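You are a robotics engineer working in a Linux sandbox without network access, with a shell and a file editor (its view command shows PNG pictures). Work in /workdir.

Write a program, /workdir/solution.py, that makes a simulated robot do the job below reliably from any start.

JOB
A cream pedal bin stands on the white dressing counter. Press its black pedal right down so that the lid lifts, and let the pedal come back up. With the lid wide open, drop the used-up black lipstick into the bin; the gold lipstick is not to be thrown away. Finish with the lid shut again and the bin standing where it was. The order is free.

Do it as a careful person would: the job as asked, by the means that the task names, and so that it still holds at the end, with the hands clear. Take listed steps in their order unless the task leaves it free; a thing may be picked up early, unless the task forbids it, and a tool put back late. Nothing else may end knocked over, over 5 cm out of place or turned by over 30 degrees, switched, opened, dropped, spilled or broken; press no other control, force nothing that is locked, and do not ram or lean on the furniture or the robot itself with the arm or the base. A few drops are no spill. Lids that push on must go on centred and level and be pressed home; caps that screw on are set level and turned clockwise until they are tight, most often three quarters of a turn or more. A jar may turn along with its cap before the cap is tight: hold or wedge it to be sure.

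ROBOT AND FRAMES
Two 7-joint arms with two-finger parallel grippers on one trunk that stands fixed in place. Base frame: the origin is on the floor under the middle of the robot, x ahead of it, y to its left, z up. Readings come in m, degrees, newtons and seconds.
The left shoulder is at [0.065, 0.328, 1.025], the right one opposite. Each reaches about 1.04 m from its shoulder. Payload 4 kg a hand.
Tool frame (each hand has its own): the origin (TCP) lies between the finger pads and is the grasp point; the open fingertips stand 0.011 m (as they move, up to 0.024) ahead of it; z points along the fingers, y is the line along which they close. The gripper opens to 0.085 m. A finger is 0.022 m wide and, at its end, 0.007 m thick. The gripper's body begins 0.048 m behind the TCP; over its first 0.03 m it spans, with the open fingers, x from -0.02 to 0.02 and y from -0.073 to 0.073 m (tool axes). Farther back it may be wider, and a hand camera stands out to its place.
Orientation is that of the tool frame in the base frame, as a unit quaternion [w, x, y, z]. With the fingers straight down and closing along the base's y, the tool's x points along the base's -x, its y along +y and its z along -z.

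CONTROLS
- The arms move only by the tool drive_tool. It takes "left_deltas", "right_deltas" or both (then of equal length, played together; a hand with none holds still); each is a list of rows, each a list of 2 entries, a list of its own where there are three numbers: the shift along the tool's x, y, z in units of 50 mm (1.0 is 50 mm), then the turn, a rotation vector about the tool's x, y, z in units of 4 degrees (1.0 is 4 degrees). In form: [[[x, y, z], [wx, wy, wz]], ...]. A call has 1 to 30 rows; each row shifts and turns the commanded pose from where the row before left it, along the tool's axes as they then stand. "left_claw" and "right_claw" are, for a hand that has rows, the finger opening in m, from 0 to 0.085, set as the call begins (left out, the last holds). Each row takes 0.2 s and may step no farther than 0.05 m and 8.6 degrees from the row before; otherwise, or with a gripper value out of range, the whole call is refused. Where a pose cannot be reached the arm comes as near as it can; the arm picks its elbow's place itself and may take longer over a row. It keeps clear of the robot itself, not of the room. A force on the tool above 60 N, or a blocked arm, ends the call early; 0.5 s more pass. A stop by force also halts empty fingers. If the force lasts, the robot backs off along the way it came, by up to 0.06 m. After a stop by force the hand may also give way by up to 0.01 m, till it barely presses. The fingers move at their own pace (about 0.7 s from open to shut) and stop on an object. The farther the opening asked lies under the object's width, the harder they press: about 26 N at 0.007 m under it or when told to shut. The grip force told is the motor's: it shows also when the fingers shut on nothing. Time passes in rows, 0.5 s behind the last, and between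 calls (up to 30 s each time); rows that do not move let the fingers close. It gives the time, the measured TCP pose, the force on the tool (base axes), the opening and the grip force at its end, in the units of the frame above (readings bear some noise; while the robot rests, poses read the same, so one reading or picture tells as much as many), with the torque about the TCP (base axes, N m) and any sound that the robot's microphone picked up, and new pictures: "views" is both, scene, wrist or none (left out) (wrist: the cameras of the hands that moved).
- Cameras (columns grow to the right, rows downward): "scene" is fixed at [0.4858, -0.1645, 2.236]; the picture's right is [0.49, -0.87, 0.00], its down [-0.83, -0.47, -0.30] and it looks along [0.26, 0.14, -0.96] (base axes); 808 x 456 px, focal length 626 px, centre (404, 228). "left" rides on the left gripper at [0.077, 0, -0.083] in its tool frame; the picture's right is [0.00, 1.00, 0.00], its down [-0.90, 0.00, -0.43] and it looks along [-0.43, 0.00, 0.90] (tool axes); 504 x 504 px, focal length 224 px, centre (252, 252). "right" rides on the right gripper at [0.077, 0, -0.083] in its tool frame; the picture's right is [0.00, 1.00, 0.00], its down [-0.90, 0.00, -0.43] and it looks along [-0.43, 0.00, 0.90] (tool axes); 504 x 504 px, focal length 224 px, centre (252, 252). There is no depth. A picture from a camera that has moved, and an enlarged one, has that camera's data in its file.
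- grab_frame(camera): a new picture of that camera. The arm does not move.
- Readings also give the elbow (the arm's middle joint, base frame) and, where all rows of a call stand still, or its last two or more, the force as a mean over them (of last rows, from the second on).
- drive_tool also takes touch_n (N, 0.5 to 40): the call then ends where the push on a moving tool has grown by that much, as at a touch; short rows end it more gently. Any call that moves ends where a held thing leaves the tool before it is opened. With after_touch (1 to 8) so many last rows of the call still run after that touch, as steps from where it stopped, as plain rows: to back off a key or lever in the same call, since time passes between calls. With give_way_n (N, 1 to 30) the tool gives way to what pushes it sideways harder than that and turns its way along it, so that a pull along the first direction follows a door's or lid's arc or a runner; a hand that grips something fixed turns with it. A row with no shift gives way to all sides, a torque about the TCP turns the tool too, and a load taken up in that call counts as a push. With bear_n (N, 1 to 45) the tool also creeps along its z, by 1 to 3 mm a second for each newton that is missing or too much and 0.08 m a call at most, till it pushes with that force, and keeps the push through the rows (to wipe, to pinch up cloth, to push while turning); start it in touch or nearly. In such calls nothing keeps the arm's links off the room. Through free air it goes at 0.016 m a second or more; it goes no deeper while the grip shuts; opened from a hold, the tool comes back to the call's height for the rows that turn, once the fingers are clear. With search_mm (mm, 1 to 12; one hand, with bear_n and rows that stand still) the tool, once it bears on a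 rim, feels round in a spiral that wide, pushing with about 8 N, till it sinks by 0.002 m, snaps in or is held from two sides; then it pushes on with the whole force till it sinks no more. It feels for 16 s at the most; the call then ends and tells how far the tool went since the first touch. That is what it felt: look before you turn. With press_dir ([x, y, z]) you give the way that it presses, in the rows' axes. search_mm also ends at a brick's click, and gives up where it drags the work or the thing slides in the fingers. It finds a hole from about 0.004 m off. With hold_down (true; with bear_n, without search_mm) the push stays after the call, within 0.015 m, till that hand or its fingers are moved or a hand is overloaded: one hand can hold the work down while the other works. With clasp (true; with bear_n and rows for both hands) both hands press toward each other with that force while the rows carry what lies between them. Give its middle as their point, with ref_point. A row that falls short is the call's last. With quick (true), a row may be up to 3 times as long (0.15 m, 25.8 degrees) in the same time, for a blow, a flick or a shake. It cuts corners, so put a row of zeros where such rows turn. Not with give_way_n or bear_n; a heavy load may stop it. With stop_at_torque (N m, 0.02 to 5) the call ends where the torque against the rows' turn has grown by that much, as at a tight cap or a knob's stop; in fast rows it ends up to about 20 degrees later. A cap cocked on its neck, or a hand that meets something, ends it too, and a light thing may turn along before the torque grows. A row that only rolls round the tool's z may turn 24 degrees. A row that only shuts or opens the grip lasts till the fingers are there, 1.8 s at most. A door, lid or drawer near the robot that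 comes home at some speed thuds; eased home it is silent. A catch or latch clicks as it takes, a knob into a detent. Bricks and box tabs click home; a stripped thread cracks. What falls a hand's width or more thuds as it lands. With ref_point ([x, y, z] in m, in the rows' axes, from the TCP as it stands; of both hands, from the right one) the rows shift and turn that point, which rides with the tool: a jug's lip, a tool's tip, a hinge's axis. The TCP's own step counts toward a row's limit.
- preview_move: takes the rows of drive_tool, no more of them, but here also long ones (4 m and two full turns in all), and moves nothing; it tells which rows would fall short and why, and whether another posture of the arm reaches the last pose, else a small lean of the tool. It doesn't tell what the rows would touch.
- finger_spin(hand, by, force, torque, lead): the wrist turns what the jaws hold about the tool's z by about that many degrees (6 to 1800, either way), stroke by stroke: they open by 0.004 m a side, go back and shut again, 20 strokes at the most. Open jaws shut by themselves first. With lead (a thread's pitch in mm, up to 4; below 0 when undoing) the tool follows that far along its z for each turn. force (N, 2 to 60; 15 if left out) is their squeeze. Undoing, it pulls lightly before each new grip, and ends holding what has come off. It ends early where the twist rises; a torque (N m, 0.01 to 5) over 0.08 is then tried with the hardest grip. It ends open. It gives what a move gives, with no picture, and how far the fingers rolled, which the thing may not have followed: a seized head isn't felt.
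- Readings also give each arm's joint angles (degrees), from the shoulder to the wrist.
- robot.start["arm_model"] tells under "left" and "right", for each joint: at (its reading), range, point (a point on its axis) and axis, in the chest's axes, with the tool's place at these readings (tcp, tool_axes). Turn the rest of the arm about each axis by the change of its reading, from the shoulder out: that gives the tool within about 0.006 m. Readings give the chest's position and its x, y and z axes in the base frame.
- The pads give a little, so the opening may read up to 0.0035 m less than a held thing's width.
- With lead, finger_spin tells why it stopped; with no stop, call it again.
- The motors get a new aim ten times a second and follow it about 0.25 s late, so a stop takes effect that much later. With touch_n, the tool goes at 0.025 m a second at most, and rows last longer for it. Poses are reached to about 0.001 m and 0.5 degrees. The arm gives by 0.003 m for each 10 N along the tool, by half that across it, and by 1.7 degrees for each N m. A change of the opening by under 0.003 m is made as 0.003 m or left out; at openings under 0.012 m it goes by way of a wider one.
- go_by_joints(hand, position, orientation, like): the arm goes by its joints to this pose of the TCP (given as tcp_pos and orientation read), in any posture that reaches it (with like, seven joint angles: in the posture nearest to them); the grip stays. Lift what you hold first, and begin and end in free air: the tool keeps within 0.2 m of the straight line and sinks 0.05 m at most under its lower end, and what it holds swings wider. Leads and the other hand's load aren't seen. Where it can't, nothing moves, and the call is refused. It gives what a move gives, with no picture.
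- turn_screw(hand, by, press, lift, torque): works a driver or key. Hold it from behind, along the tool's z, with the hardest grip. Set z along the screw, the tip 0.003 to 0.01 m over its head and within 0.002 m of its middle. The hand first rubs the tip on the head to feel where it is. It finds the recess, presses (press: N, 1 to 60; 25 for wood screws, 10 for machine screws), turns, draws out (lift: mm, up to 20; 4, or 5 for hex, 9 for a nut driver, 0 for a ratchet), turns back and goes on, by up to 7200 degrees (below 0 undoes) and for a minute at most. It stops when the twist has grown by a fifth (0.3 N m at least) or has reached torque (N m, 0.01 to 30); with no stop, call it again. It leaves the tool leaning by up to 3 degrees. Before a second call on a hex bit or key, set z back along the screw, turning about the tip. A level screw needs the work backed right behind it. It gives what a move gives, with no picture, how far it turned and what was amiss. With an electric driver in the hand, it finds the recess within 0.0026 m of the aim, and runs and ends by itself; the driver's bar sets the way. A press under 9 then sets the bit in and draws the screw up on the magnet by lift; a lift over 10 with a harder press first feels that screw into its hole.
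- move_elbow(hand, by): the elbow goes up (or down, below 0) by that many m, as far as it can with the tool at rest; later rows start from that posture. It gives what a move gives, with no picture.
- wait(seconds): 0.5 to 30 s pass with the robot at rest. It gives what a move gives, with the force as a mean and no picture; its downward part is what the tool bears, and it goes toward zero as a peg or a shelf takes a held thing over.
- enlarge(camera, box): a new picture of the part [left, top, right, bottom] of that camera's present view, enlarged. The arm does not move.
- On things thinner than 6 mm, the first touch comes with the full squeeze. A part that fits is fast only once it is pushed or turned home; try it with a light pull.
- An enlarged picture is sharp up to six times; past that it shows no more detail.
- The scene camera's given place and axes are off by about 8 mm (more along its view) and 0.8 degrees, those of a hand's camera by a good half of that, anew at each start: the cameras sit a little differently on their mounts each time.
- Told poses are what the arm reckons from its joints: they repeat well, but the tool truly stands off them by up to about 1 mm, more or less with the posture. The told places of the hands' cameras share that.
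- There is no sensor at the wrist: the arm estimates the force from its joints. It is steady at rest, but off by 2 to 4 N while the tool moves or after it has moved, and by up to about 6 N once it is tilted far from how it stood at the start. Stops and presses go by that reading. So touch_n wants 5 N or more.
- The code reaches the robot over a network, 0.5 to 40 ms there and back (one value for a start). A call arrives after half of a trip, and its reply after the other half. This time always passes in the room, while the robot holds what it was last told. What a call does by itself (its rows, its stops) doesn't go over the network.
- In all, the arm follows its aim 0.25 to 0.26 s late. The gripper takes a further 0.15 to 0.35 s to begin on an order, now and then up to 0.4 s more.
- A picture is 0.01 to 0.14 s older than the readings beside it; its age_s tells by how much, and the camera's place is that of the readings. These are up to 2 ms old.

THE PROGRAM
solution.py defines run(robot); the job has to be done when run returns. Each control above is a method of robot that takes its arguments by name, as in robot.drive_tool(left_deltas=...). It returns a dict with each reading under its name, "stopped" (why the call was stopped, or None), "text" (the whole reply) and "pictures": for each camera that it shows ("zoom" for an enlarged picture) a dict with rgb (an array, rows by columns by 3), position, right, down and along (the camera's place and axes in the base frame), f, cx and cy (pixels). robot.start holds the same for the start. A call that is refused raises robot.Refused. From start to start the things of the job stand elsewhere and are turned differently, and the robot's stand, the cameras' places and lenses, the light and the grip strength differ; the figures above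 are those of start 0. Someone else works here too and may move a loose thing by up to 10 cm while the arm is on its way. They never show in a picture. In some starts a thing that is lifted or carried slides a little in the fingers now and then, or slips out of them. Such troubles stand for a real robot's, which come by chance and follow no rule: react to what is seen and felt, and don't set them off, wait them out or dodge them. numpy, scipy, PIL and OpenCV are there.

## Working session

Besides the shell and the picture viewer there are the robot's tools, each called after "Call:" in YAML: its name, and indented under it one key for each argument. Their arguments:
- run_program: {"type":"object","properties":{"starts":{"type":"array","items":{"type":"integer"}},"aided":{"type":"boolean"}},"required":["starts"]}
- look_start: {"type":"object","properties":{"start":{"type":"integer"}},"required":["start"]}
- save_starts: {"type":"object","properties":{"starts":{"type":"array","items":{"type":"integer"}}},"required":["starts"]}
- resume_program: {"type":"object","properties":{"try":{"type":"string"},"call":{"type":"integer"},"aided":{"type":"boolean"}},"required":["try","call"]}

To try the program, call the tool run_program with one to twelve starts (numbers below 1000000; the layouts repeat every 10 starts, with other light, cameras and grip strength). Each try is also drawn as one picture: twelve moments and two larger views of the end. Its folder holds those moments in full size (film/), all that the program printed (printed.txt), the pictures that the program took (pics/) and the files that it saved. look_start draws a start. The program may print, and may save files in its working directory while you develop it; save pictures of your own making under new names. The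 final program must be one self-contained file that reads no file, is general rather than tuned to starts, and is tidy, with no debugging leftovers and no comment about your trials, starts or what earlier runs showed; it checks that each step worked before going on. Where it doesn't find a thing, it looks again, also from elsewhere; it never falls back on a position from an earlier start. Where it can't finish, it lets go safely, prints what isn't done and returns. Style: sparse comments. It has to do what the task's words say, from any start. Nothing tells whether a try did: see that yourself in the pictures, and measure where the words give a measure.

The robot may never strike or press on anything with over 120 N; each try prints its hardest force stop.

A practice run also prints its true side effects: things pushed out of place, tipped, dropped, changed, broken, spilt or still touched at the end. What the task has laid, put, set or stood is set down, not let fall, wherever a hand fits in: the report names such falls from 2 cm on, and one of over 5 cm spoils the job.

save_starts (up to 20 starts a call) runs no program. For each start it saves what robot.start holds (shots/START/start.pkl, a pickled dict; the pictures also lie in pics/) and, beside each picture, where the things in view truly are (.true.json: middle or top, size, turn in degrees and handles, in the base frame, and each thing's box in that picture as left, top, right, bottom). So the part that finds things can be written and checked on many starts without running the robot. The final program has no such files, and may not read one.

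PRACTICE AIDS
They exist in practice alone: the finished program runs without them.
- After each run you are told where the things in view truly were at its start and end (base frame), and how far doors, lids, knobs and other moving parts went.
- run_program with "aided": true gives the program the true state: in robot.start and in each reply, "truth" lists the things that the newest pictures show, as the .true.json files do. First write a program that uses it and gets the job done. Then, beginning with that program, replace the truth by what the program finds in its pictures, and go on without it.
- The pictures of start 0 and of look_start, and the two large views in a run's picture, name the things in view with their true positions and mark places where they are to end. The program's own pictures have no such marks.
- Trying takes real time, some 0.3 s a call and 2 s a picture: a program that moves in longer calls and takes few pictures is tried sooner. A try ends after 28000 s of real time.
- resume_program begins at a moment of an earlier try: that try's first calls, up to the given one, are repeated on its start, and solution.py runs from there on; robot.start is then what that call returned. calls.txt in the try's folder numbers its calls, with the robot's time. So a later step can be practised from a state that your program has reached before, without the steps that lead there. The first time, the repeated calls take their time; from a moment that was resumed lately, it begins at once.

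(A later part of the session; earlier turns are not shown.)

View /workdir/pics/m.png

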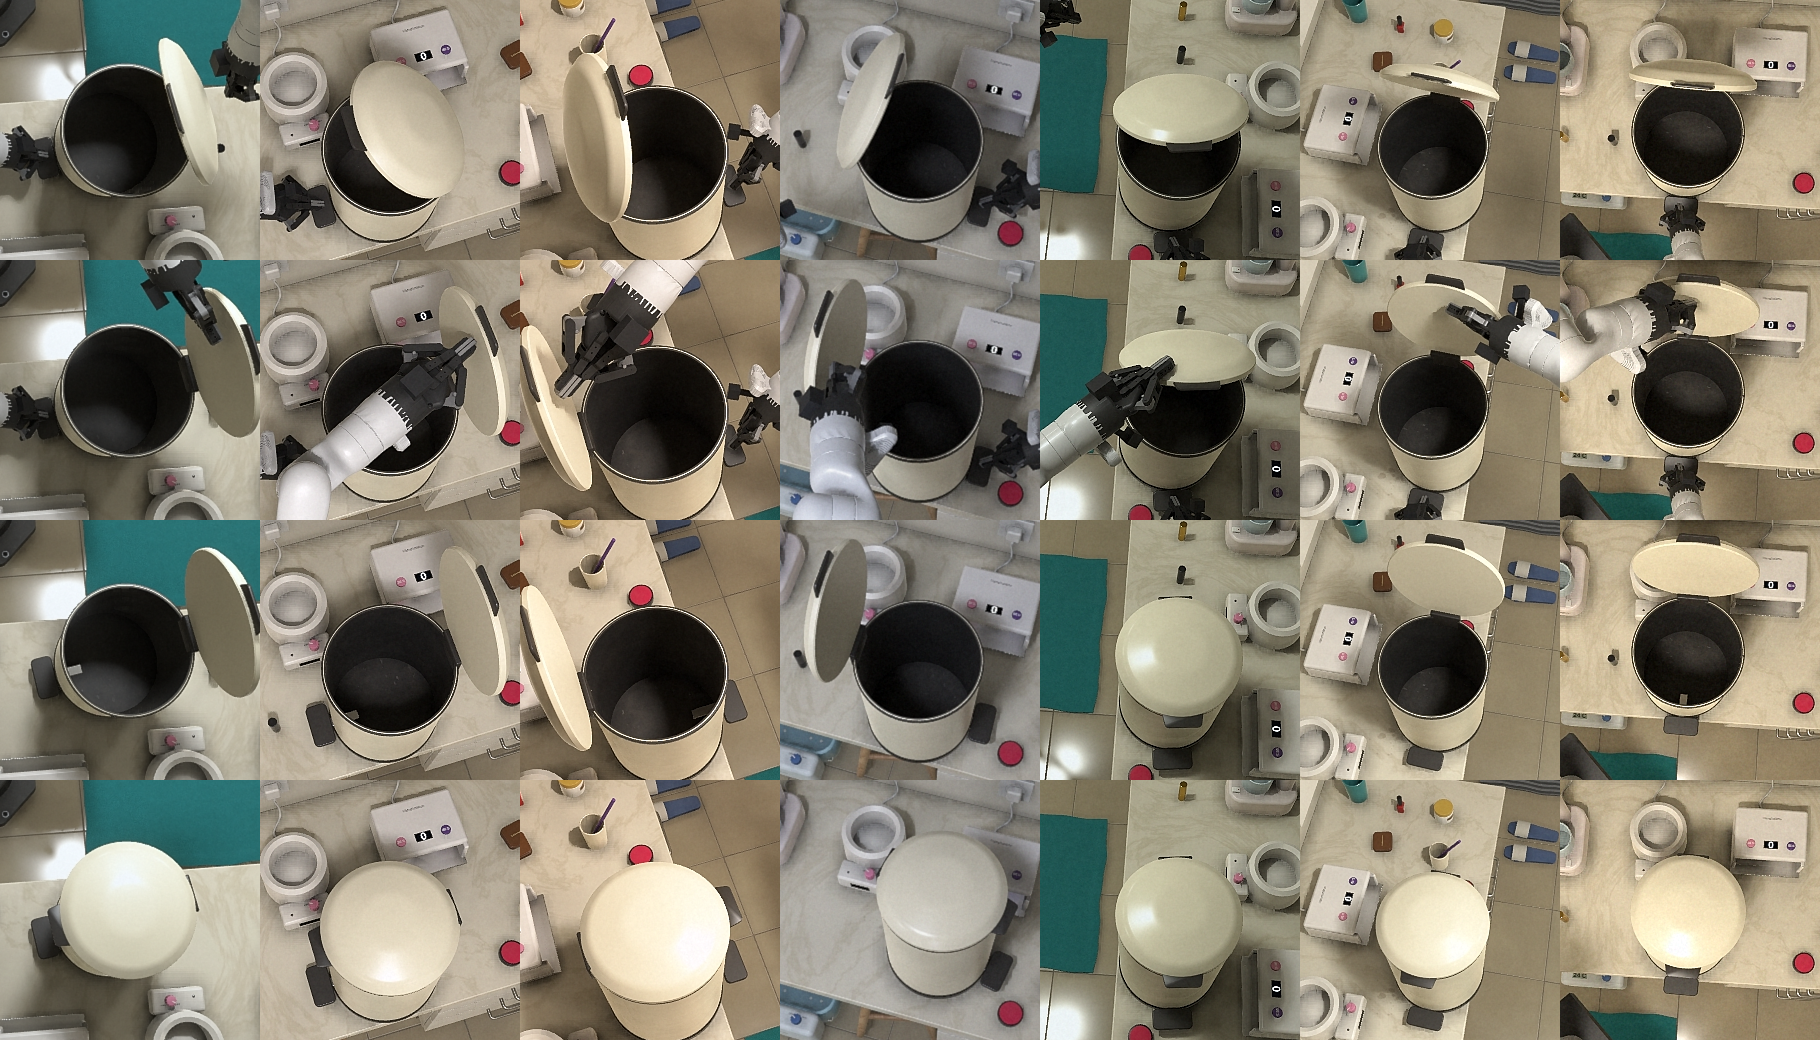

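```bash
cd /workdir && for s in 005_start4 006_start1 006_start6 006_start7 006_start8 006_start2 006_start0 006_start5; do echo == $s; grep -B9 -A1 'pressed depth' runs/$s/printed.txt | cut -c1-170; done; cat runs/006_start6/printed.txt | tail -50 | cut -c1-220
```

```text
== 005_start4
swing right [-131.  -36. -119.   62.  -70.   92.  -82.] off [ 1. -1.  2. -0. -1.  1.  0.] None  t=26.6 
shift right [ 0.132  0.121 -0.235] [0.6827, 0.1786, 0.9275] [-1.3  1.6 -1.2] 0.0 None  t=30.1 
shift right [ 0.001 -0.001 -0.083] [0.6831, 0.1786, 0.8585] [-5.6 -2.4 14.5] 0.0 None  t=34.8 
shift right [-0.    -0.    -0.002] [0.6833, 0.1789, 0.8532] [-4.  -1.4 11.2] 0.0 None  t=35.5 
shift right [-0.    -0.    -0.002] [0.6832, 0.1789, 0.8491] [-3.5 -0.9  9.6] 0.0 None  t=36.3 heard: click
shift right [-0.    -0.    -0.002] [0.6834, 0.1792, 0.8454] [-2.7 -1.2  8.5] 0.0 None  t=37.0 
shift right [-0.    -0.    -0.002] [0.6835, 0.1794, 0.8423] [-1.5  0.6  7.4] 0.0 None  t=37.7 
shift right [-0.    -0.    -0.002] [0.6833, 0.1794, 0.8408] [-2.7 -0.1  8.5] 0.0 None  t=38.4 
shift right [-0.    -0.    -0.002] [0.6832, 0.1793, 0.8407] [-3.6 -1.2 11.2] 0.0 None  t=39.1 
pressed depth vs plan 0.00035098430245117385 
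   TRUTH [('pedal', 6.5), ('pedal bin lid', 68.2), ('lipstick', [0.7, 0.59, 0.825]), ('pedal bin', [0.665, 0.341, 0.972])]
== 006_start1
travel left cost 2.1 gap 0.033 tilt 44 2 
swing left [-107.  -10. -157.   86.   39.   71.  -28.] off [ 8. -1. 10.  0. -2. -2.  2.] None  t=28.4 
shift left [ 0.079 -0.15  -0.259] [0.543, -0.0728, 0.9267] [ 1.5 -0.8 -1. ] 0.0 None  t=32.1 
shift left [-0.001 -0.002 -0.083] [0.5417, -0.0751, 0.852] [-0.8  2.4 12.3] 0.0 None  t=36.9 
shift left [-0.    -0.    -0.002] [0.542, -0.0751, 0.8482] [-0.5  1.2 10.9] 0.0 None  t=37.6 heard: click
shift left [-0.    -0.    -0.002] [0.5421, -0.0749, 0.8446] [0.  1.6 9.2] 0.0 None  t=38.3 
shift left [-0.    -0.    -0.002] [0.5422, -0.0749, 0.8416] [1.1 0.5 7.1] 0.0 None  t=39.0 
shift left [-0.    -0.    -0.002] [0.5426, -0.075, 0.8381] [3.6 0.3 5.8] 0.0 None  t=39.7 
shift left [-0.    -0.    -0.002] [0.5426, -0.075, 0.838] [ 2.2  2.2 10.1] 0.0 None  t=40.5 
pressed depth vs plan -0.0016938094834422213 
   TRUTH [('pedal', 6.5), ('pedal bin lid', 68.2), ('lipstick', [0.75, 0.14, 0.825]), ('pedal bin', [0.707, -0.073, 0.972]), ('lipstick', [0.75, 0.28, 0.825])]
== 006_start6
travel left cost 1.2 gap 0.038 tilt 44 2 
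swing left [ -47.   55. -121.   92.   62.   72.  149.] off [-1. -1.  1. -0. -1. -1.  1.] None  t=20.7 
shift left [ 0.151 -0.021 -0.251] [0.7012, 0.1564, 0.9255] [1.  2.7 0.4] 0.0 None  t=24.2 
shift left [-0.001  0.002 -0.082] [0.7017, 0.1568, 0.8542] [-2.   2.9 13.6] 0.0 None  t=29.0 
shift left [-0.    -0.    -0.002] [0.7017, 0.1566, 0.8502] [ 0.8  2.3 10.4] 0.0 None  t=29.7 heard: click
shift left [-0.    -0.    -0.002] [0.7016, 0.1566, 0.8472] [1.6 1.9 9.1] 0.0 None  t=30.4 
shift left [-0.    -0.    -0.002] [0.7017, 0.1564, 0.8437] [1.6 1.9 8.4] 0.0 None  t=31.1 
shift left [-0.    -0.    -0.002] [0.7019, 0.1562, 0.8402] [1.8 1.4 5.9] 0.0 None  t=31.9 
shift left [-0.    -0.    -0.002] [0.7019, 0.1563, 0.8401] [0.1 2.4 9.6] 0.0 None  t=32.6 
pressed depth vs plan 0.0004048888567265152 
   TRUTH [('pedal', 6.5), ('pedal bin lid', 68.2), ('pedal bin', [0.811, 0.035, 0.972])]
== 006_start7
swing right [ 57.   1.  -8. 101.   4.  44. 152.] off [ 5.  0.  5. -0.  0.  0. -0.] None  t=24.5 
shift right [ 0.127  0.15  -0.2  ] [0.4079, 0.2567, 0.9286] [-0.6  1.3  0.1] 0.0 None  t=28.2 
shift right [-0.001 -0.001 -0.084] [0.4071, 0.255, 0.8565] [-1.4 -3.5 13.7] 0.0 None  t=32.9 
shift right [-0.    -0.    -0.002] [0.4071, 0.2552, 0.8519] [-0.6 -2.5 11.1] 0.0 None  t=33.6 heard: click
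shift right [-0.    -0.    -0.002] [0.4074, 0.2555, 0.8488] [ 0.5 -1.9 10. ] 0.0 None  t=34.4 
shift right [-0.    -0.    -0.002] [0.4074, 0.2555, 0.8453] [ 1.5 -1.4  9.3] 0.0 None  t=35.1 
shift right [-0.    -0.    -0.002] [0.4076, 0.2556, 0.8428] [ 2.  -0.1  8.5] 0.0 None  t=35.8 
shift right [-0.    -0.    -0.002] [0.4078, 0.2556, 0.8409] [ 1.4 -1.   9.7] 0.0 None  t=36.5 
shift right [-0.    -0.    -0.002] [0.4078, 0.2556, 0.8408] [ 0.6 -2.5 13. ] 0.0 None  t=37.2 
pressed depth vs plan -5.887426885331504e-05 
   TRUTH [('pedal', 6.5), ('pedal bin lid', 68.2), ('lipstick', [0.396, 0.523, 0.825]), ('pedal bin', [0.528, 0.366, 0.972]), ('lipstick', [0.297, 0.622, 0.825])]
== 006_start8
shift left [-0.024  0.046 -0.046] [0.7777, 0.1986, 1.0604] [-0.9 -1.8  2.8] 0.0853 None  t=13.2 
travel right cost 1.3 gap 0.045 tilt 53 2 
swing right [ 95. -60.  86.  83.  13.  72.  49.] off [-0. -0. -1.  0.  1. -0. -1.] None  t=25.8 
shift right [ 0.121  0.133 -0.168] [0.6494, -0.3278, 0.9242] [ 0.5  0.1 -1.8] 0.0 None  t=28.9 
shift right [ 0.    -0.001 -0.082] [0.6489, -0.3295, 0.8495] [-0.7 -2.2 11.2] 0.0 None  t=33.7 heard: click
shift right [-0.    -0.    -0.002] [0.6489, -0.3294, 0.8453] [-0.3 -2.6  9.1] 0.0 None  t=34.4 
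shift right [-0.    -0.    -0.002] [0.6492, -0.3293, 0.8423] [-0.2 -0.4  6.8] 0.0 None  t=35.1 
shift right [-0.    -0.    -0.002] [0.6494, -0.3291, 0.8392] [-0.4  0.1  7.5] 0.0 None  t=35.8 
shift right [-0.    -0.    -0.002] [0.6494, -0.3291, 0.8387] [ 0.3  0.3 10.3] 0.0 None  t=36.6 
pressed depth vs plan 0.00043819345365625484 
   TRUTH [('pedal', 6.5), ('pedal bin lid', 68.2), ('lipstick', [0.983, -0.007, 0.825]), ('pedal bin', [0.754, -0.199, 0.972]), ('lipstick', [1.082, 0.092, 0.825])]
== 006_start2
shift right [ 0.141  0.151 -0.249] [0.5578, -0.3249, 0.9255] [ 2.2  0.7 -0.8] 0.0 None  t=29.9 
shift right [-0.    -0.002 -0.083] [0.5574, -0.3258, 0.8523] [ 0.3  0.9 19.5] 0.0 None  t=34.6 
shift right [-0.    -0.    -0.002] [0.5577, -0.3257, 0.8502] [ 0.9  1.6 21.7] 0.0 None  t=35.3 
shift right [-0.    -0.    -0.002] [0.5579, -0.3256, 0.8481] [ 0.5  1.9 23.4] 0.0 None  t=36.1 heard: click
shift right [-0.    -0.    -0.002] [0.5579, -0.3255, 0.8463] [ 0.5  0.5 23.4] 0.0 None  t=36.8 
shift right [-0.    -0.    -0.002] [0.5583, -0.3249, 0.8443] [ 0.7  2.3 23.4] 0.0 None  t=37.5 
shift right [-0.    -0.    -0.002] [0.5582, -0.3249, 0.8426] [ 0.7  3.4 25.2] 0.0 None  t=38.2 
shift right [-0.    -0.    -0.002] [0.5582, -0.3254, 0.8385] [ 2.1  1.5 23. ] 0.0 None  t=39.0 
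shift right [-0.    -0.    -0.002] [0.5576, -0.326, 0.8377] [-0.9 -0.4 26.5] 0.0 None  t=39.7 
pressed depth vs plan -0.0005366250171672249 
   TRUTH [('pedal', 6.5), ('pedal bin lid', 68.2), ('lipstick', [0.912, -0.007, 0.825]), ('pedal bin', [0.666, -0.201, 0.972])]
== 006_start0
travel left cost 0.5 gap 0.058 tilt 20 2 
swing left [149. -30. 100.  65.  38.  88.  80.] off [ 0. -1. -1. -0.  1.  1. -0.] None  t=8.7 
shift left [-0.056 -0.039 -0.015] [0.5209, 0.1644, 1.1779] [-0.7  0.5  1.1] 0.0853 None  t=10.1 
shift left [-0.002  0.07  -0.008] [0.5194, 0.2338, 1.1699] [-1.9 -0.8  1.3] 0.0853 None  t=11.5 
travel left cost 1.2 gap 0.043 tilt 53 2 
swing left [107. -33.  82.  92.  -2.  50.  39.] off [ 0. -0.  0. -0. -0.  0. -0.] None  t=22.8 
shift left [ 0.127 -0.135 -0.288] [0.6802, 0.0604, 0.9259] [0.2 1.2 1.9] 0.0 None  t=26.9 
shift left [-0.001  0.    -0.084] [0.6803, 0.0601, 0.8505] [-2.3  0.2 13.8] 0.0 None  t=31.7 
shift left [-0.    -0.    -0.002] [0.6809, 0.0597, 0.8504] [-1.7  0.8 18.3] 0.0 None  t=32.5 heard: click
pressed depth vs plan 0.012187097137455583 
   TRUTH [('pedal', 3.9), ('pedal bin lid', 40.7), ('lipstick', [0.646, 0.131, 0.826]), ('pedal bin', [0.796, -0.058, 0.972])]
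== 006_start5
swing right [114. -52.  92.  74.  16. 103.  76.] off [-0. -0. -0. -0. -0.  0. -0.] None  t=23.6 
swing right [ 92. -60.  88.  86.   8.  76.  52.] off [ 0. -1. -1.  0.  1.  0. -1.] None  t=25.7 
shift right [ 0.127  0.15  -0.166] [0.6185, -0.3019, 0.9242] [-0.4 -2.4  0.9] 0.0 None  t=28.8 
shift right [-0.001  0.    -0.082] [0.6169, -0.3006, 0.8572] [-5.2 -1.7 32.3] 0.0 None  t=33.6 
shift right [-0.    -0.    -0.002] [0.617, -0.3002, 0.856] [-5.1 -0.9 34.6] 0.0 None  t=34.4 
shift right [-0.    -0.    -0.002] [0.6173, -0.3002, 0.8552] [-5.4 -0.6 35.5] 0.0 None  t=35.1 
shift right [-0.    -0.    -0.002] [0.6172, -0.3, 0.854] [-7.   0.2 37.5] 0.0 None  t=35.8 
shift right [-0.    -0.    -0.002] [0.6174, -0.2998, 0.8527] [-7.   0.6 39.9] 0.0 None  t=36.6 
shift right [-0.    -0.    -0.002] [0.6177, -0.2997, 0.8517] [-5.4  0.7 43.3] 0.0 None  t=37.3 
pressed depth vs plan 0.013683693154173837 
   TRUTH [('pedal', 3.6), ('pedal bin lid', 38.2), ('lipstick', [0.983, 0.064, 0.825]), ('pedal bin', [0.719, -0.17, 0.972])]
   TRUTH [('pedal', 6.5), ('pedal bin lid', 68.2), ('pedal bin', [0.811, 0.035, 0.972])]
travel right cost 0.9 gap 0.047 tilt 74 3 
swing right [ 52.  18.  35.  77.   8.  46. -98.] off [-0. -0. -0. -0.  0.  0. -0.] None  t=37.0 
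swing right [ 58.  19.  31.  68.  20.  25. -99.] off [ 0.  0.  1. -0. -1. -0.  1.] None  t=38.8 
shift right [ 0.078  0.002 -0.045] [0.7717, 0.0283, 1.3242] [ 1.2 -0.1  1.1] 0.0 None  t=40.5 
shift right [ 0.05  -0.054  0.031] [0.8205, -0.0262, 1.3548] [ 0.3 -0.6 -1.5] 0.0 None  t=44.2 
shift right [ 0.04  -0.043  0.011] [0.8602, -0.0699, 1.3666] [ 0.9  0.  -0.3] 0.0 None  t=47.1 
   TRUTH [('pedal', 6.5), ('pedal bin lid', 94.0), ('pedal bin', [0.811, 0.035, 0.972])]
shift right [-0.089  0.098 -0.043] [0.7714, 0.0283, 1.3234] [ 1.7 -0.5 -0.7] 0.0 None  t=51.3 
shift right [-0.078 -0.002  0.046] [0.6934, 0.0262, 1.3693] [ 2.1  1.6 -0.3] 0.0 None  t=52.8 
shift left [-0.001  0.002  0.087] [0.7003, 0.1582, 0.9189] [ 1.3  1.4 -1.7] 0.0 None  t=55.5 
shift left [-0.15   0.021  0.258] [0.5511, 0.1786, 1.1771] [ 1.8  0.9 -1.4] 0.0 None  t=59.0 
travel left cost 0.4 gap 0.127 tilt 4 2 
swing left [ -89.   31. -136.  105.   23.   95.  142.] off [ 5.  2.  0.  0.  2.  2. -5.] None  t=61.7 
travel right cost 0.5 gap 0.190 tilt 34 2 
swing right [ 44.   5.  40.  74.  26.  56. -88.] off [-1. -0. -1.  0.  0. -0.  0.] None  t=64.1 
swing right [ 29.  -9.  48.  81.  36.  87. -78.] off [-2.  0. -1. -0. -1. -1.  1.] None  t=66.3 
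   TRUTH [('pedal', -0.0), ('pedal bin lid', 94.0), ('pedal bin', [0.811, 0.035, 0.972])]
travel left cost 0.5 gap 0.053 tilt 1 2 
swing left [-38.  33. -73.  83.  32.  87. 122.] off [ 1. -0.  1. -0. -1. -0.  1.] None  t=75.4 
shift left [ 0.15  -0.021 -0.12 ] [0.6428, 0.2761, 0.9409] [ 0.   1.2 -1.3] 0.07 None  t=77.9 
   TRUTH [('pedal', -0.0), ('pedal bin lid', 94.0), ('lipstick', [0.643, 0.276, 0.825]), ('pedal bin', [0.811, 0.035, 0.972]), ('lipstick', [0.544, 0.375, 0.825])]
shift left [ 0.    -0.    -0.101] [0.6419, 0.2761, 0.84] [0.6 0.8 0.1] 0.07 None  t=82.5 
grip 0.0208 
shift left [ 0.  -0.   0.1] [0.6427, 0.2762, 0.9406] [-0.5  1.2 -0.5] 0.0208 None  t=86.7 
shift left [-0.151  0.02   0.12 ] [0.4911, 0.296, 1.0598] [-0.9  0.  -0.7] 0.0208 None  t=89.2 
travel left cost 1.7 gap 0.050 tilt 55 3 
swing left [-21.  28. -52.  54.  32.  79.  56.] off [ 1. -0.  2. -0. -2. -0.  1.] None  t=93.7 
swing left [ -2.  40. -42.  42.  15.  50.  16.] off [-0.  0. -1. -0.  1.  0. -0.] None  t=96.7 
shift left [ 0.   -0.   -0.05] [0.8015, 0.0564, 1.199] [ 1.   1.7 -0.8] 0.0208 None  t=98.0 
dropped  t=100.4 
   TRUTH [('pedal', -0.0), ('pedal bin lid', 94.0), ('lipstick', [0.803, 0.053, 0.835]), ('pedal bin', [0.811, 0.035, 0.972])]
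shift left [ 0.   -0.    0.05] [0.8018, 0.0552, 1.2483] [0.4 3.6 0.3] 0.0456 None  t=101.5 
travel right cost 1.8 gap 0.046 tilt 90 2 
swing right [ 82. -32.  77.  71.   0.  59. -37.] off [ 0.  0.  1. -0. -1.  0.  1.] None  t=108.8 
swing right [109. -44.  93.  66. -17.  45. -16.] off [  4.  11.  24.  -0. -29.   9.  16.] None  t=111.9 
swing right [137. -57. 108.  61. -34.  31.   4.] off [  1.   3.   7.  -0. -11.   3.   6.] None  t=113.8 
shift right [0.048 0.072 0.023] [0.8979, -0.1976, 1.3004] [ 0.4  0.2 -0.5] 0.0 None  t=115.5 
shift right [-0.052  0.057  0.009] [0.8465, -0.1405, 1.3098] [ 1.2 -1.5 -0.3] 0.0 None  t=119.1 
shift right [-0.027  0.029  0.001] [0.8197, -0.1112, 1.311] [ 1.6 -0.7  1.1] 0.0 None  t=121.2 
shut  t=123.7 
shift right [ 0.079 -0.087 -0.011] [0.899, -0.1972, 1.2992] [0.1 1.3 2.5] 0.0 None  t=125.6 
shift right [-0.049 -0.073 -0.021] [0.8496, -0.271, 1.2787] [2.2 1.3 1.2] 0.0 None  t=127.1 
travel left cost 0.6 gap 0.105 tilt 45 2 
swing left [-10.   4. -34.  64.  12.  69.  12.] off [-1.  0. -1. -0. -0.  0. -0.] None  t=129.6 heard: thud
swing left [-18. -33. -25.  85.  10.  87.   7.] off [-0. -0.  0.  0. -0. -0.  0.] None  t=132.0 
travel right cost 0.5 gap 0.190 tilt 29 2 
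swing right [126. -35. 132.  72. -31.  65.   6.] off [-3. -2. -6.  0.  5. -2. -3.] None  t=134.4 
swing right [114. -16. 148.  83. -19.  95.   3.] off [-6. -1. -8.  1.  2. -1. -2.] None  t=136.6 
   TRUTH [('pedal', -0.0), ('pedal bin lid', -0.0), ('lipstick', [0.803, 0.053, 0.835]), ('pedal bin', [0.811, 0.035, 0.972])]
```

```bash
cd /workdir && for s in 002_start9 003_start1 004_start4 007_start5 009_start4 010_start4; do echo == $s; tail -45 runs/$s/printed.txt | cut -c1-200; done | head -230
```

```text
== 002_start9
== 003_start1
left_ft_force: [0.7, -1.4, 1.0]
left_wrist_torque: [0.38, 0.05, -0.09]
left_opening: 0.0852
left_gripper_force: 0.1
left_joint angles: [-106.6, -14.6, -83.4, 89.8, -14.6, 91.8, -157.1]
left_elbow: [0.082, 0.2189, 1.43]
right_tcp_pos: [0.5401, -0.0777, 0.8906]
right_orientation: [0.173, -0.011, 0.985, -0.001]
right_ft_force: [0.5, 2.7, 0.1]
right_wrist_torque: [-0.39, -0.05, -0.18]
right_opening: 0.0
right_gripper_force: 32.2
right_joint angles: [-104.8, -61.5, -92.1, 98.8, -69.9, 65.6, -155.2]
right_elbow: [0.1429, 0.034, 1.2201]
right joints allow a turn about the tool's z of: [20.0, -360.0]
chest position: [0.0001, 0.0, 1.025]
chest axes: [[1.0, 0.0, 0.0], [0.0, 1.0, 0.0], [0.0, 0.0, 1.0]]
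20.0    lid 51.4 pedal -0.0
20.7    lid -0.0 pedal -0.0
21.4    lid -0.0 pedal -0.0
22.1    lid -0.0 pedal -0.0
22.9    lid -0.0 pedal -0.0
23.6    lid -0.0 pedal -0.0
time: 24.4
left_tcp_pos: [0.3738, 0.3359, 1.1293]
left_orientation: [0.001, -0.001, 1.0, 0.0]
left_ft_force: [0.5, -1.3, 1.1]
left_mean force: [0.76, -1.39, 1.09]
left_wrist_torque: [0.37, 0.04, -0.09]
left_opening: 0.0852
left_gripper_force: 0.1
left_joint angles: [-106.6, -14.6, -83.4, 89.8, -14.6, 91.8, -157.1]
left_elbow: [0.082, 0.2189, 1.43]
right_tcp_pos: [0.5403, -0.0777, 0.8899]
right_orientation: [0.173, -0.011, 0.985, -0.002]
right_ft_force: [0.3, 2.7, 0.1]
right_mean force: [0.26, 2.65, 0.04]
right_wrist_torque: [-0.42, -0.08, -0.2]
right_opening: 0.0
right_gripper_force: 31.9
right_joint angles: [-104.8, -61.6, -92.2, 98.8, -69.9, 65.6, -155.1]
right_elbow: [0.1439, 0.0341, 1.2202]
right joints allow a turn about the tool's z of: [20.0, -360.0]
chest position: [0.0001, 0.0, 1.025]
chest axes: [[1.0, 0.0, 0.0], [0.0, 1.0, 0.0], [0.0, 0.0, 1.0]]
== 004_start4
t 37.6 left [0.6546, 0.4041, 1.3089] F [0.4, 2.3, 2.6] q [-76.6, 44.1, -111.4, 108.0, 120.2, 41.6, -81.3] open 0.0 None
0.06 lid -0.0 []
t 38.7 left [0.6511, 0.4257, 1.3088] F [1.0, 2.7, 2.2] q [-79.5, 45.7, -111.9, 108.1, 120.4, 39.3, -80.1] open 0.0 None
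0.04 lid -0.0 []
t 39.6 left [0.648, 0.4444, 1.3093] F [0.5, 2.9, 2.7] q [-82.3, 46.6, -112.0, 107.1, 117.9, 36.0, -76.0] open 0.0 None
0.02 lid -0.0 []
t 40.6 left [0.6467, 0.4548, 1.3084] F [0.3, 2.6, 2.7] q [-83.1, 47.1, -112.1, 107.0, 117.6, 35.8, -75.6] open 0.0 None
0.01 lid -0.0 []
t 43.1 left [0.3995, 0.3056, 1.3088] F [0.8, 3.6, 2.6] q [-111.2, 41.4, -169.1, 131.0, 90.5, 61.0, -86.5] open 0.0 None
t 43.8 right [0.6951, 0.143, 0.8973] F [-0.3, 1.7, 0.0] q [-153.4, -77.1, -170.0, 1.9, -32.1, 89.1, -109.5] open 0.0 None
lid -0.0 {'name': 'pedal', 'centre': [0.689, 0.193, 0.839], 'handles': [[0.69, 0.19, 0.844]], 'moves': 'turns', 'axis': [0.99, 0.16, 0.0], 'pivot': [0.65, 0.435, 0.836], 'now': -0.0, 'shut_open': [0.0
t 46.4 left [0.4002, 0.5637, 1.3085] F [0.6, 3.4, 2.5] q [-106.9, 77.1, -154.3, 117.0, 83.9, 61.1, -33.5] open 0.0 None
t 48.9 left [0.5573, 0.5631, 1.3101] F [0.2, 3.9, 2.8] q [-88.7, 71.9, -136.9, 107.8, 102.5, 54.6, -39.9] open 0.0 None
t 50.9 left [0.5639, 0.5326, 1.308] F [-0.8, 2.1, 2.4] q [-86.9, 69.4, -135.7, 110.5, 106.1, 55.3, -46.8] open 0.0 None
-0.07 lid -0.0 {} 
chest position: [-0.0, 0.0, 1.0247]
chest axes: [[1.0, 0.0, 0.0], [0.0, 1.0, 0.0], [0.0, 0.0, 1.0]]
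t 51.9 left [0.5663, 0.5137, 1.3085] F [0.9, 3.1, 2.0] q [-85.8, 67.5, -135.2, 112.0, 108.0, 56.2, -50.6] open 0.0 None
-0.05 lid -0.0 {} 
chest position: [-0.0, 0.0, 1.0247]
chest axes: [[1.0, 0.0, 0.0], [0.0, 1.0, 0.0], [0.0, 0.0, 1.0]]
t 53.0 left [0.5693, 0.4938, 1.3093] F [-0.2, 1.9, 1.4] q [-84.3, 66.0, -134.7, 113.6, 110.5, 57.0, -55.0] open 0.0 None
-0.03 lid -0.0 {} 
chest position: [-0.0, 0.0, 1.0247]
chest axes: [[1.0, 0.0, 0.0], [0.0, 1.0, 0.0], [0.0, 0.0, 1.0]]
t 53.7 left [0.5711, 0.4842, 1.309] F [-0.1, 2.7, 3.0] q [-83.5, 64.9, -134.4, 113.8, 110.7, 57.7, -56.8] open 0.0 None
-0.02 lid -0.0 {} 
chest position: [-0.0, 0.0, 1.0247]
chest axes: [[1.0, 0.0, 0.0], [0.0, 1.0, 0.0], [0.0, 0.0, 1.0]]
t 54.6 left [0.5734, 0.4741, 1.3098] F [0.3, 3.5, 1.4] q [-82.2, 64.2, -134.5, 114.1, 111.5, 58.9, -58.3] open 0.0 None
-0.01 lid -0.0 {} 
chest position: [-0.0, 0.0, 1.0247]
chest axes: [[1.0, 0.0, 0.0], [0.0, 1.0, 0.0], [0.0, 0.0, 1.0]]
t 55.4 left [0.5744, 0.4651, 1.3083] F [0.3, 3.5, 1.8] q [-81.5, 63.4, -134.1, 114.9, 112.4, 59.5, -60.3] open 0.0 None
0.0 lid -0.0 {} 
chest position: [-0.0, 0.0, 1.0247]
chest axes: [[1.0, 0.0, 0.0], [0.0, 1.0, 0.0], [0.0, 0.0, 1.0]]
t 56.3 left [0.5763, 0.4532, 1.3085] F [0.6, 3.3, 2.1] q [-80.3, 62.0, -133.5, 115.7, 114.1, 60.5, -63.0] open 0.0 None
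0.01 lid -0.0 {} 
chest position: [-0.0, 0.0, 1.0247]
chest axes: [[1.0, 0.0, 0.0], [0.0, 1.0, 0.0], [0.0, 0.0, 1.0]]
joint angles: [-153.3, -76.5, -169.9, 3.2, -32.1, 88.5, -109.1]
right_elbow: [0.4181, -0.13, 1.1218]
chest position: [-0.0, 0.0, 1.0247]
chest axes: [[1.0, 0.0, 0.0], [0.0, 1.0, 0.0], [0.0, 0.0, 1.0]]
== 007_start5
31.0 [0.6188, -0.3022, 0.8745] [-2.6, -1.8, 5.6] [-0.28, 0.04, 0.02] None [] [('dal', -0.0), ('lid', -0.0), ('bin', [0.719, -0.17, 0.972])]
31.8 [0.6194, -0.3022, 0.8726] [-0.3, -1.2, 9.5] [-0.72, 0.36, 0.28] None [] [('dal', -0.0), ('lid', -0.0), ('bin', [0.719, -0.17, 0.972])]
32.6 [0.6198, -0.3024, 0.8707] [-1.0, -1.4, 11.7] [-0.9, 0.39, 0.17] None [] [('dal', -0.0), ('lid', -0.0), ('bin', [0.719, -0.17, 0.972])]
33.4 [0.62, -0.3033, 0.8668] [-0.8, -3.8, 11.4] [0.17, -0.09, 0.1] None [] [('dal', 0.0), ('lid', 0.1), ('bin', [0.719, -0.17, 0.972])]
34.1 [0.6198, -0.3035, 0.8651] [-2.5, -4.5, 15.1] [0.24, -0.14, 0.02] None [] [('dal', 0.3), ('lid', 3.5), ('bin', [0.719, -0.17, 0.972])]
34.9 [0.6199, -0.3035, 0.862] [-1.6, -3.4, 17.4] [-0.1, 0.11, 0.07] None [] [('dal', 1.1), ('lid', 11.5), ('bin', [0.719, -0.17, 0.972])]
35.7 [0.6199, -0.3034, 0.86] [-2.6, -2.6, 21.0] [-0.44, 0.29, -0.02] None [] [('dal', 1.5), ('lid', 16.2), ('bin', [0.719, -0.17, 0.972])]
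36.5 [0.6201, -0.3029, 0.8581] [-3.4, -2.2, 26.2] [-1.03, 0.53, -0.06] None [] [('dal', 2.0), ('lid', 21.1), ('bin', [0.719, -0.17, 0.972])]
37.3 [0.6201, -0.3027, 0.8563] [-3.4, -2.2, 30.2] [-1.4, 0.84, 0.0] None [] [('dal', 2.5), ('lid', 25.9), ('bin', [0.719, -0.17, 0.972])]
38.1 [0.6201, -0.3023, 0.8549] [-3.8, -0.9, 33.9] [-1.68, 0.94, -0.08] None [] [('dal', 2.9), ('lid', 30.1), ('bin', [0.719, -0.17, 0.972])]
38.9 [0.6204, -0.3022, 0.8528] [-3.9, -2.0, 36.7] [-1.83, 1.18, 0.08] None [] [('dal', 3.3), ('lid', 35.1), ('bin', [0.719, -0.17, 0.972])]
39.7 [0.6208, -0.3018, 0.8512] [-6.1, -2.3, 42.8] [-2.26, 1.41, -0.03] None [] [('dal', 3.8), ('lid', 39.7), ('bin', [0.719, -0.17, 0.972])]
40.5 [0.6209, -0.3016, 0.8499] [-6.4, -1.0, 46.6] [-2.7, 1.73, -0.01] None ['heard: click'] [('dal', 4.2), ('lid', 43.6), ('bin', [0.719, -0.17, 0.972])]
41.3 [0.6208, -0.3014, 0.8478] [-5.5, -0.6, 50.4] [-3.03, 2.02, -0.01] None [] [('dal', 4.6), ('lid', 48.2), ('bin', [0.719, -0.17, 0.972])]
42.1 [0.6215, -0.3024, 0.8459] [-7.0, -0.8, 53.1] [-3.29, 2.34, -0.01] None [] [('dal', 5.1), ('lid', 53.8), ('bin', [0.719, -0.17, 0.972])]
42.9 [0.6224, -0.3038, 0.8439] [-6.8, -0.6, 56.8] [-3.73, 2.63, -0.11] None [] [('dal', 5.5), ('lid', 58.0), ('bin', [0.719, -0.17, 0.972])]
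46.2 [0.6227, -0.3043, 0.8432] [-6.4, -0.6, 55.1] [-3.9, 2.66, -0.09] None [] [('dal', 5.7), ('lid', 60.0), ('bin', [0.719, -0.17, 0.972])]
49.6 [0.6227, -0.3043, 0.8431] [-6.5, -0.6, 54.8] [-3.85, 2.62, -0.15] None [] [('dal', 5.7), ('lid', 60.2), ('bin', [0.719, -0.17, 0.972])]
50.4 [0.6222, -0.3048, 0.8441] [-3.8, -1.4, 43.0] [-3.28, 2.26, -0.2] None [] [('dal', 5.5), ('lid', 57.2), ('bin', [0.719, -0.17, 0.972])]
51.1 [0.6214, -0.3057, 0.8469] [-2.3, -3.4, 31.7] [-2.18, 1.5, -0.2] None [] [('dal', 4.8), ('lid', 50.1), ('bin', [0.719, -0.17, 0.972])]
51.9 [0.6206, -0.3064, 0.8491] [-1.7, -4.1, 22.4] [-1.5, 0.97, -0.23] None [] [('dal', 4.1), ('lid', 43.3), ('bin', [0.719, -0.17, 0.972])]
52.7 [0.6198, -0.306, 0.8529] [-3.0, -5.3, 12.6] [-0.57, 0.24, -0.25] None [] [('dal', 3.2), ('lid', 34.1), ('bin', [0.719, -0.17, 0.972])]
53.5 [0.6192, -0.3058, 0.8574] [-2.6, -6.4, 7.2] [0.34, -0.2, -0.15] None [] [('dal', 2.1), ('lid', 22.0), ('bin', [0.719, -0.17, 0.972])]
54.3 [0.6189, -0.3043, 0.8648] [-0.9, -4.4, 7.0] [0.26, -0.14, -0.03] None [] [('dal', 0.4), ('lid', 3.9), ('bin', [0.719, -0.17, 0.972])]
55.3 [0.6181, -0.3028, 0.8685] [-2.1, -0.8, -0.3] [0.12, -0.16, -0.19] None ['heard: thud'] [('dal', -0.0), ('lid', -0.0), ('bin', [0.719, -0.17, 0.972])]
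56.1 [0.6185, -0.3027, 0.877] [-0.9, -0.2, -1.8] [0.2, -0.12, -0.13] None [] [('dal', -0.0), ('lid', -0.0), ('bin', [0.719, -0.17, 0.972])]
== 009_start4
stuck
== 010_start4
GO [38.8, -9.9, 71.4, 73.5, 25.1, -0.1, 6.2] [33.5, -29.8, 51.5, 80.6, 8.2, 11.3, -14.3] [33.2, -29.8, 51.4, 80.8, 6.3, 11.1, -12.3] 178.4
GO [33.2, -29.8, 51.4, 80.8, 6.3, 11.1, -12.3] [63.0, -2.0, 56.6, 107.4, 18.0, 57.2, -8.7] [57.1, -1.7, 50.7, 107.4, 17.7, 57.1, -8.6] 181.4
GO [57.1, -1.7, 50.7, 107.4, 17.7, 57.1, -8.6] [38.0, 15.9, 49.9, 84.0, 6.8, 31.1, -10.2] [37.6, 15.9, 49.2, 83.9, 7.7, 31.2, -11.0] 183.4
GO [37.6, 15.9, 49.2, 83.9, 7.7, 31.2, -11.0] [46.6, 4.5, 37.5, 72.4, 18.1, 61.5, 16.4] [47.0, 4.3, 37.8, 72.8, 18.3, 61.2, 16.3] 186.4
GO [47.0, 4.3, 37.8, 72.8, 18.3, 61.2, 16.3] [57.0, 10.1, 28.4, 79.5, 2.1, 75.1, -7.4] [55.8, 10.1, 26.7, 79.4, 2.7, 75.2, -8.1] 188.3
GO [55.8, 10.1, 26.7, 79.4, 2.7, 75.2, -8.1] [47.3, 0.2, 41.3, 53.3, -3.9, 76.7, -2.9] [39.7, 0.7, 34.1, 52.5, -4.4, 77.3, -2.6] 190.1
GO [39.7, 0.7, 34.1, 52.5, -4.4, 77.3, -2.6] [35.8, -6.0, 33.4, 79.3, 8.8, 53.4, -40.1] [33.9, -5.7, 32.0, 78.9, 8.0, 53.8, -39.3] 192.7
GO [33.9, -5.7, 32.0, 78.9, 8.0, 53.8, -39.3] [47.0, 7.2, 39.2, 92.7, 1.5, 32.8, -20.5] [44.8, 7.1, 36.6, 92.8, 2.3, 32.7, -21.3] 194.4
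GO [44.8, 7.1, 36.6, 92.8, 2.3, 32.7, -21.3] [44.1, -12.3, 61.8, 89.9, -8.1, 20.7, -36.1] [43.9, -12.3, 61.9, 90.0, -8.9, 20.6, -35.5] 196.2
GO [43.9, -12.3, 61.9, 90.0, -8.9, 20.6, -35.5] [79.0, -49.9, 47.0, 98.0, 15.7, 25.5, -16.7] [19.2, -12.1, 50.1, 98.3, -82.9, 65.6, 54.3] 201.4
AGAIN [19.2, -12.1, 50.1, 98.3, -82.9, 65.6, 54.3] [79.0, -49.9, 47.0, 98.0, 15.7, 25.5, -16.7] [19.2, -12.0, 50.2, 98.3, -82.9, 65.6, 54.3] 202.1
GO [19.2, -12.0, 50.2, 98.3, -82.9, 65.6, 54.3] [45.9, -1.5, 52.5, 122.5, -63.8, 92.9, 27.5] [41.0, -1.4, 47.7, 122.6, -64.0, 93.0, 27.9] 204.2
GO [41.0, -1.4, 47.7, 122.6, -64.0, 93.0, 27.9] [67.9, -30.7, 24.2, 123.7, -65.1, 97.7, 5.9] [66.1, -30.3, 23.6, 123.7, -65.2, 99.1, 6.4] 206.3
GO [66.1, -30.3, 23.6, 123.7, -65.2, 99.1, 6.4] [100.9, -33.2, 10.3, 119.4, -36.5, 82.2, 15.1] [98.2, -33.0, 9.3, 119.4, -37.2, 83.3, 16.8] 208.4
GO [98.2, -33.0, 9.3, 119.4, -37.2, 83.3, 16.8] [89.4, -54.0, 47.8, 115.4, -44.6, 62.3, 23.9] [60.1, -28.9, 57.0, 115.4, -64.9, 97.2, 47.5] 211.4
AGAIN [60.1, -28.9, 57.0, 115.4, -64.9, 97.2, 47.5] [89.4, -54.0, 47.8, 115.4, -44.6, 62.3, 23.9] [60.1, -28.9, 57.0, 115.4, -64.8, 97.2, 47.5] 212.1
GO [60.1, -28.9, 57.0, 115.4, -64.8, 97.2, 47.5] [54.3, -41.8, 56.9, 111.2, -49.3, 96.2, 63.9] [51.1, -38.5, 58.7, 111.3, -51.0, 100.2, 67.3] 213.8
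GO [51.1, -38.5, 58.7, 111.3, -51.0, 100.2, 67.3] [90.3, -68.2, 104.4, 108.5, -17.7, 84.2, 64.0] [90.2, -70.2, 102.4, 108.4, -16.3, 83.4, 61.8] 216.6
GO [90.2, -70.2, 102.4, 108.4, -16.3, 83.4, 61.8] [98.1, -64.7, 112.0, 114.8, -26.9, 80.6, 66.3] [97.4, -67.1, 109.2, 114.6, -24.9, 79.2, 63.3] 217.7
GO [97.4, -67.1, 109.2, 114.6, -24.9, 79.2, 63.3] [112.4, -69.8, 98.3, 106.6, -35.9, 57.0, 82.1] [112.3, -71.7, 96.2, 106.6, -33.3, 55.5, 79.7] 219.6
GO [112.3, -71.7, 96.2, 106.6, -33.3, 55.5, 79.7] [106.5, -66.3, 79.2, 124.7, 6.1, 55.2, 77.9] [106.4, -67.1, 78.7, 124.9, 6.8, 55.2, 76.9] 222.3
GO [106.4, -67.1, 78.7, 124.9, 6.8, 55.2, 76.9] [82.4, -70.5, 69.0, 117.9, 18.3, 23.5, 120.2] [82.9, -71.5, 68.2, 117.7, 21.5, 24.1, 117.6] 225.1
GO [82.9, -71.5, 68.2, 117.7, 21.5, 24.1, 117.6] [73.2, -62.0, 82.3, 126.2, 26.5, -18.0, 82.3] [73.1, -61.9, 82.4, 126.0, 27.5, -17.6, 81.2] 227.9
GO [73.1, -61.9, 82.4, 126.0, 27.5, -17.6, 81.2] [92.6, -75.8, 61.8, 78.0, 48.1, 5.1, 54.4] [90.8, -41.9, 117.8, 78.3, 73.9, -43.6, -17.7] 233.6
AGAIN [90.8, -41.9, 117.8, 78.3, 73.9, -43.6, -17.7] [92.6, -75.8, 61.8, 78.0, 48.1, 5.1, 54.4] [89.7, -44.2, 113.6, 77.8, 76.9, -41.0, -17.5] 234.5
GO [89.7, -44.2, 113.6, 77.8, 76.9, -41.0, -17.5] [91.2, -46.9, 87.0, 72.5, 73.3, -14.3, 7.4] [92.5, -35.6, 107.3, 72.6, 70.2, -28.1, -7.0] 235.8
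AGAIN [92.5, -35.6, 107.3, 72.6, 70.2, -28.1, -7.0] [91.2, -46.9, 87.0, 72.5, 73.3, -14.3, 7.4] [91.7, -37.6, 103.2, 72.6, 71.2, -25.8, -4.8] 236.7
GO [91.7, -37.6, 103.2, 72.6, 71.2, -25.8, -4.8] [95.4, -47.7, 104.1, 61.8, 42.4, 8.6, -10.3] [95.5, -48.0, 103.6, 61.8, 44.5, 8.8, -12.1] 239.3
GO [95.5, -48.0, 103.6, 61.8, 44.5, 8.8, -12.1] [100.1, -37.5, 78.4, 74.4, 48.9, 16.6, -3.2] [99.9, -37.0, 79.2, 74.2, 45.7, 16.4, -0.5] 241.1
GO [99.9, -37.0, 79.2, 74.2, 45.7, 16.4, -0.5] [88.7, -77.3, 71.8, 58.2, 57.1, 29.3, -9.2] [88.6, -76.9, 72.7, 58.0, 55.4, 29.1, -8.2] 243.6
GO [88.6, -76.9, 72.7, 58.0, 55.4, 29.1, -8.2] [92.9, -50.0, 90.6, 66.5, 57.8, 30.8, -8.9] [93.1, -50.0, 90.8, 66.4, 57.9, 30.8, -9.3] 245.5
GO [93.1, -50.0, 90.8, 66.4, 57.9, 30.8, -9.3] [106.1, -52.5, 91.6, 48.1, 23.8, 7.8, -15.1] [106.2, -53.1, 90.1, 47.7, 29.0, 8.5, -18.9] 247.9
GO [106.2, -53.1, 90.1, 47.7, 29.0, 8.5, -18.9] [129.9, -32.8, 68.7, 24.6, 41.6, 26.0, -39.3] [130.2, -32.5, 69.5, 24.0, 40.6, 26.3, -38.6] 249.8
GO [130.2, -32.5, 69.5, 24.0, 40.6, 26.3, -38.6] [127.2, -30.9, 51.9, 33.1, 58.2, 33.8, -14.4] [126.5, -30.9, 52.6, 33.9, 57.3, 33.0, -14.5] 251.7
GO [126.5, -30.9, 52.6, 33.9, 57.3, 33.0, -14.5] [141.7, -27.3, 60.5, 33.1, 73.2, 30.6, -24.1] [141.1, -26.8, 61.9, 33.2, 71.6, 30.3, -24.4] 253.1
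REF [141.1, -26.8, 61.9, 33.2, 71.6, 30.3, -24.4] [149.6, -57.3, 39.3, 61.8, 70.8, 0.7, -43.7] it found no way there; nothing moved
GO [141.1, -26.8, 61.9, 33.2, 71.6, 30.3, -24.4] [121.7, -17.5, 78.8, 60.1, 80.8, 52.2, -27.8] [119.9, -16.0, 80.5, 60.7, 77.9, 49.9, -27.7] 255.1
GO [119.9, -16.0, 80.5, 60.7, 77.9, 49.9, -27.7] [98.1, -17.9, 86.4, 64.0, 43.5, 44.4, -48.5] [97.9, -17.6, 87.2, 64.1, 42.2, 43.9, -47.7] 257.8
GO [97.9, -17.6, 87.2, 64.1, 42.2, 43.9, -47.7] [102.6, -40.8, 80.7, 71.0, 41.7, 71.8, -59.1] [102.2, -40.0, 82.1, 71.2, 39.9, 70.8, -58.4] 260.0
GO [102.2, -40.0, 82.1, 71.2, 39.9, 70.8, -58.4] [66.3, -25.6, 103.3, 96.1, 42.3, 80.4, -47.1] [66.0, -26.2, 102.3, 96.2, 43.0, 80.9, -47.7] 262.4
GO [66.0, -26.2, 102.3, 96.2, 43.0, 80.9, -47.7] [50.8, -39.8, 105.0, 82.9, 72.8, 53.3, -47.5] [50.9, -39.8, 105.3, 82.7, 72.6, 53.1, -47.5] 264.8
GO [50.9, -39.8, 105.3, 82.7, 72.6, 53.1, -47.5] [79.4, -52.0, 79.6, 58.0, 52.7, 82.1, -32.8] [79.3, -51.5, 80.7, 58.0, 51.6, 81.5, -32.2] 267.1
GO [79.3, -51.5, 80.7, 58.0, 51.6, 81.5, -32.2] [93.3, -60.4, 92.7, 62.2, 31.6, 72.6, -23.3] [93.6, -60.3, 92.9, 62.1, 31.7, 72.7, -23.6] 268.8
GO [93.6, -60.3, 92.9, 62.1, 31.7, 72.7, -23.6] [104.2, -60.6, 93.1, 58.2, 39.4, 67.1, -5.7] [104.2, -61.0, 92.0, 58.2, 40.8, 67.7, -6.6] 271.1
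GO [104.2, -61.0, 92.0, 58.2, 40.8, 67.7, -6.6] [109.3, -68.5, 61.1, 41.1, 24.5, 60.6, -3.3] [109.2, -68.6, 61.3, 41.2, 24.2, 60.5, -3.1] 273.4tail: cannot open 'runs/002_start9/printed.txt' for reading: No such file or directory
```

```bash
cd /workdir && for s in runs/005_* runs/006_*; do echo == $s; grep -n -E "^shut|thud|dropped" $s/printed.txt | sed -e 's/\[.*\]//' | cut -c1-120; done; grep -n -E "lid [0-9]" runs/003_start1/printed.txt | head -30; head -30 runs/004_start4/printed.txt | cut -c1-150
```

```text
== runs/005_start4
54:dropped  t=110.1 
63:shut  t=131.2 heard: thud
== runs/006_start0
47:dropped  t=100.4 
58:shut  t=129.5 
62:swing left  None  t=135.6 heard: thud
== runs/006_start1
52:dropped  t=104.4 
62:shut  t=125.0 heard: thud
== runs/006_start2
51:swing left  None  t=103.3 heard: thud
53:dropped  t=107.2 
62:shut  t=126.8 
== runs/006_start3
25:shift left  0.0 None  t=51.3 heard: thud
45:dropped  t=95.3 stops so far: 1
== runs/006_start5
31:shift right  0.0 None  t=56.8 heard: thud
55:dropped  t=110.5 
64:shut  t=130.3 
== runs/006_start6
49:dropped  t=100.4 
59:shut  t=123.7 
63:swing left  None  t=129.6 heard: thud
== runs/006_start7
56:dropped  t=123.0 
65:shut  t=146.8 heard: thud
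== runs/006_start8
60:dropped  t=120.4 
69:shut  t=140.3 heard: thud
== runs/006_start9
39:shift right  0.0 None  t=81.2 heard: thud
66:dropped  t=145.5 stops so far: 1, the hardest at 67 N
70:swing right  None  t=149.9 heard: thud | stops so far: 1, the hardest at 67 N
77:shut  t=166.6 stops so far: 1, the hardest at 67 N
14:   lid 1.3 pedal 0.1 [0.707, -0.073, 0.972] 0
16:   lid 10.6 pedal 1.0 [0.707, -0.073, 0.972] 0
18:   lid 21.0 pedal 2.0 [0.707, -0.073, 0.972] 0
20:   lid 31.7 pedal 3.0 [0.707, -0.073, 0.972] 0
22:   lid 43.5 pedal 4.1 [0.707, -0.073, 0.972] 0
24:   lid 54.0 pedal 5.1 [0.707, -0.073, 0.972] 0
26:   lid 65.1 pedal 6.2 [0.707, -0.073, 0.972] 0
28:   lid 68.2 pedal 6.5 [0.707, -0.073, 0.972] 0
73:20.0    lid 51.4 pedal -0.0
want [-119.1  -47.  -103.8   76.3   42.2   -9.8  -87.4] 3.4743775084191283e-16 [ 0.82 -0.1   1.3 ]
t 6.0 right [0.8201, -0.1001, 1.3006] F [0.7, 0.4, -3.7] q [-119.3, -46.4, -104.7, 76.0, 42.5, -8.8, -86.8] open 0.0851 None
  fk [[ 0.8201 -0.101   1.3009]]
time: 6.0
left_tcp_pos: [0.3735, 0.3353, 1.1296]
left_orientation: [0.0, 0.0, 1.0, -0.001]
left_ft_force: [0.5, -0.2, 0.8]
left_wrist_torque: [0.03, -0.03, -0.06]
left_opening: 0.0851
left_gripper_force: 0.0
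left_joint angles: [-106.6, -14.6, -83.4, 89.8, -14.6, 91.9, -157.0]
left_elbow: [0.0821, 0.2191, 1.4301]
right_tcp_pos: [0.8201, -0.1001, 1.3006]
right_orientation: [0.002, 0.708, -0.002, 0.707]
right_ft_force: [0.7, 0.4, -3.7]
right_wrist_torque: [0.12, -0.51, 0.19]
right_opening: 0.0851
right_gripper_force: 0.0
right_joint angles: [-119.3, -46.4, -104.7, 76.0, 42.5, -8.8, -86.8]
right_elbow: [0.2, -0.054, 1.3099]
chest position: [-0.0, 0.0, 1.0247]
chest axes: [[1.0, 0.0, 0.0], [0.0, 1.0, 0.0], [0.0, 0.0, 1.0]]
t 7.3 right [0.8198, -0.0998, 1.2993] F [-0.1, 0.5, -2.4] q [-118.9, -47.5, -102.9, 76.7, 41.0, -10.6, -86.8] open 0.0 None
want [-122.1  -41.6 -115.1   76.5    0.    -7.2 -127. ] 4.024867826094521e-16 [ 0.82 -0.1   1.3 ]
t 11.7 right [0.8202, -0.1002, 1.3] F [-0.3, 1.8, -2.8] q [-122.5, -41.2, -116.2, 76.5, -4.5, -7.2, -121.9] open 0.0 None
  fk [[ 0.8203 -0.1004  1.2997]]
want [-170.5  -94.3 -167.8    4.9  -59.6  114.1 -172.1] 0.6305808790515922 [0.71697433 0.02707504 1.16575139]
refused it found no way there; nothing moved
t 11.7 right [0.8202, -0.1002, 1.3] F [-0.3, 1.8, -2.8] q [-122.5, -41.2, -116.2, 76.5, -4.5, -7.2, -121.9] open 0.0 None
  fk [[ 0.8203 -0.1004  1.2997]]
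```

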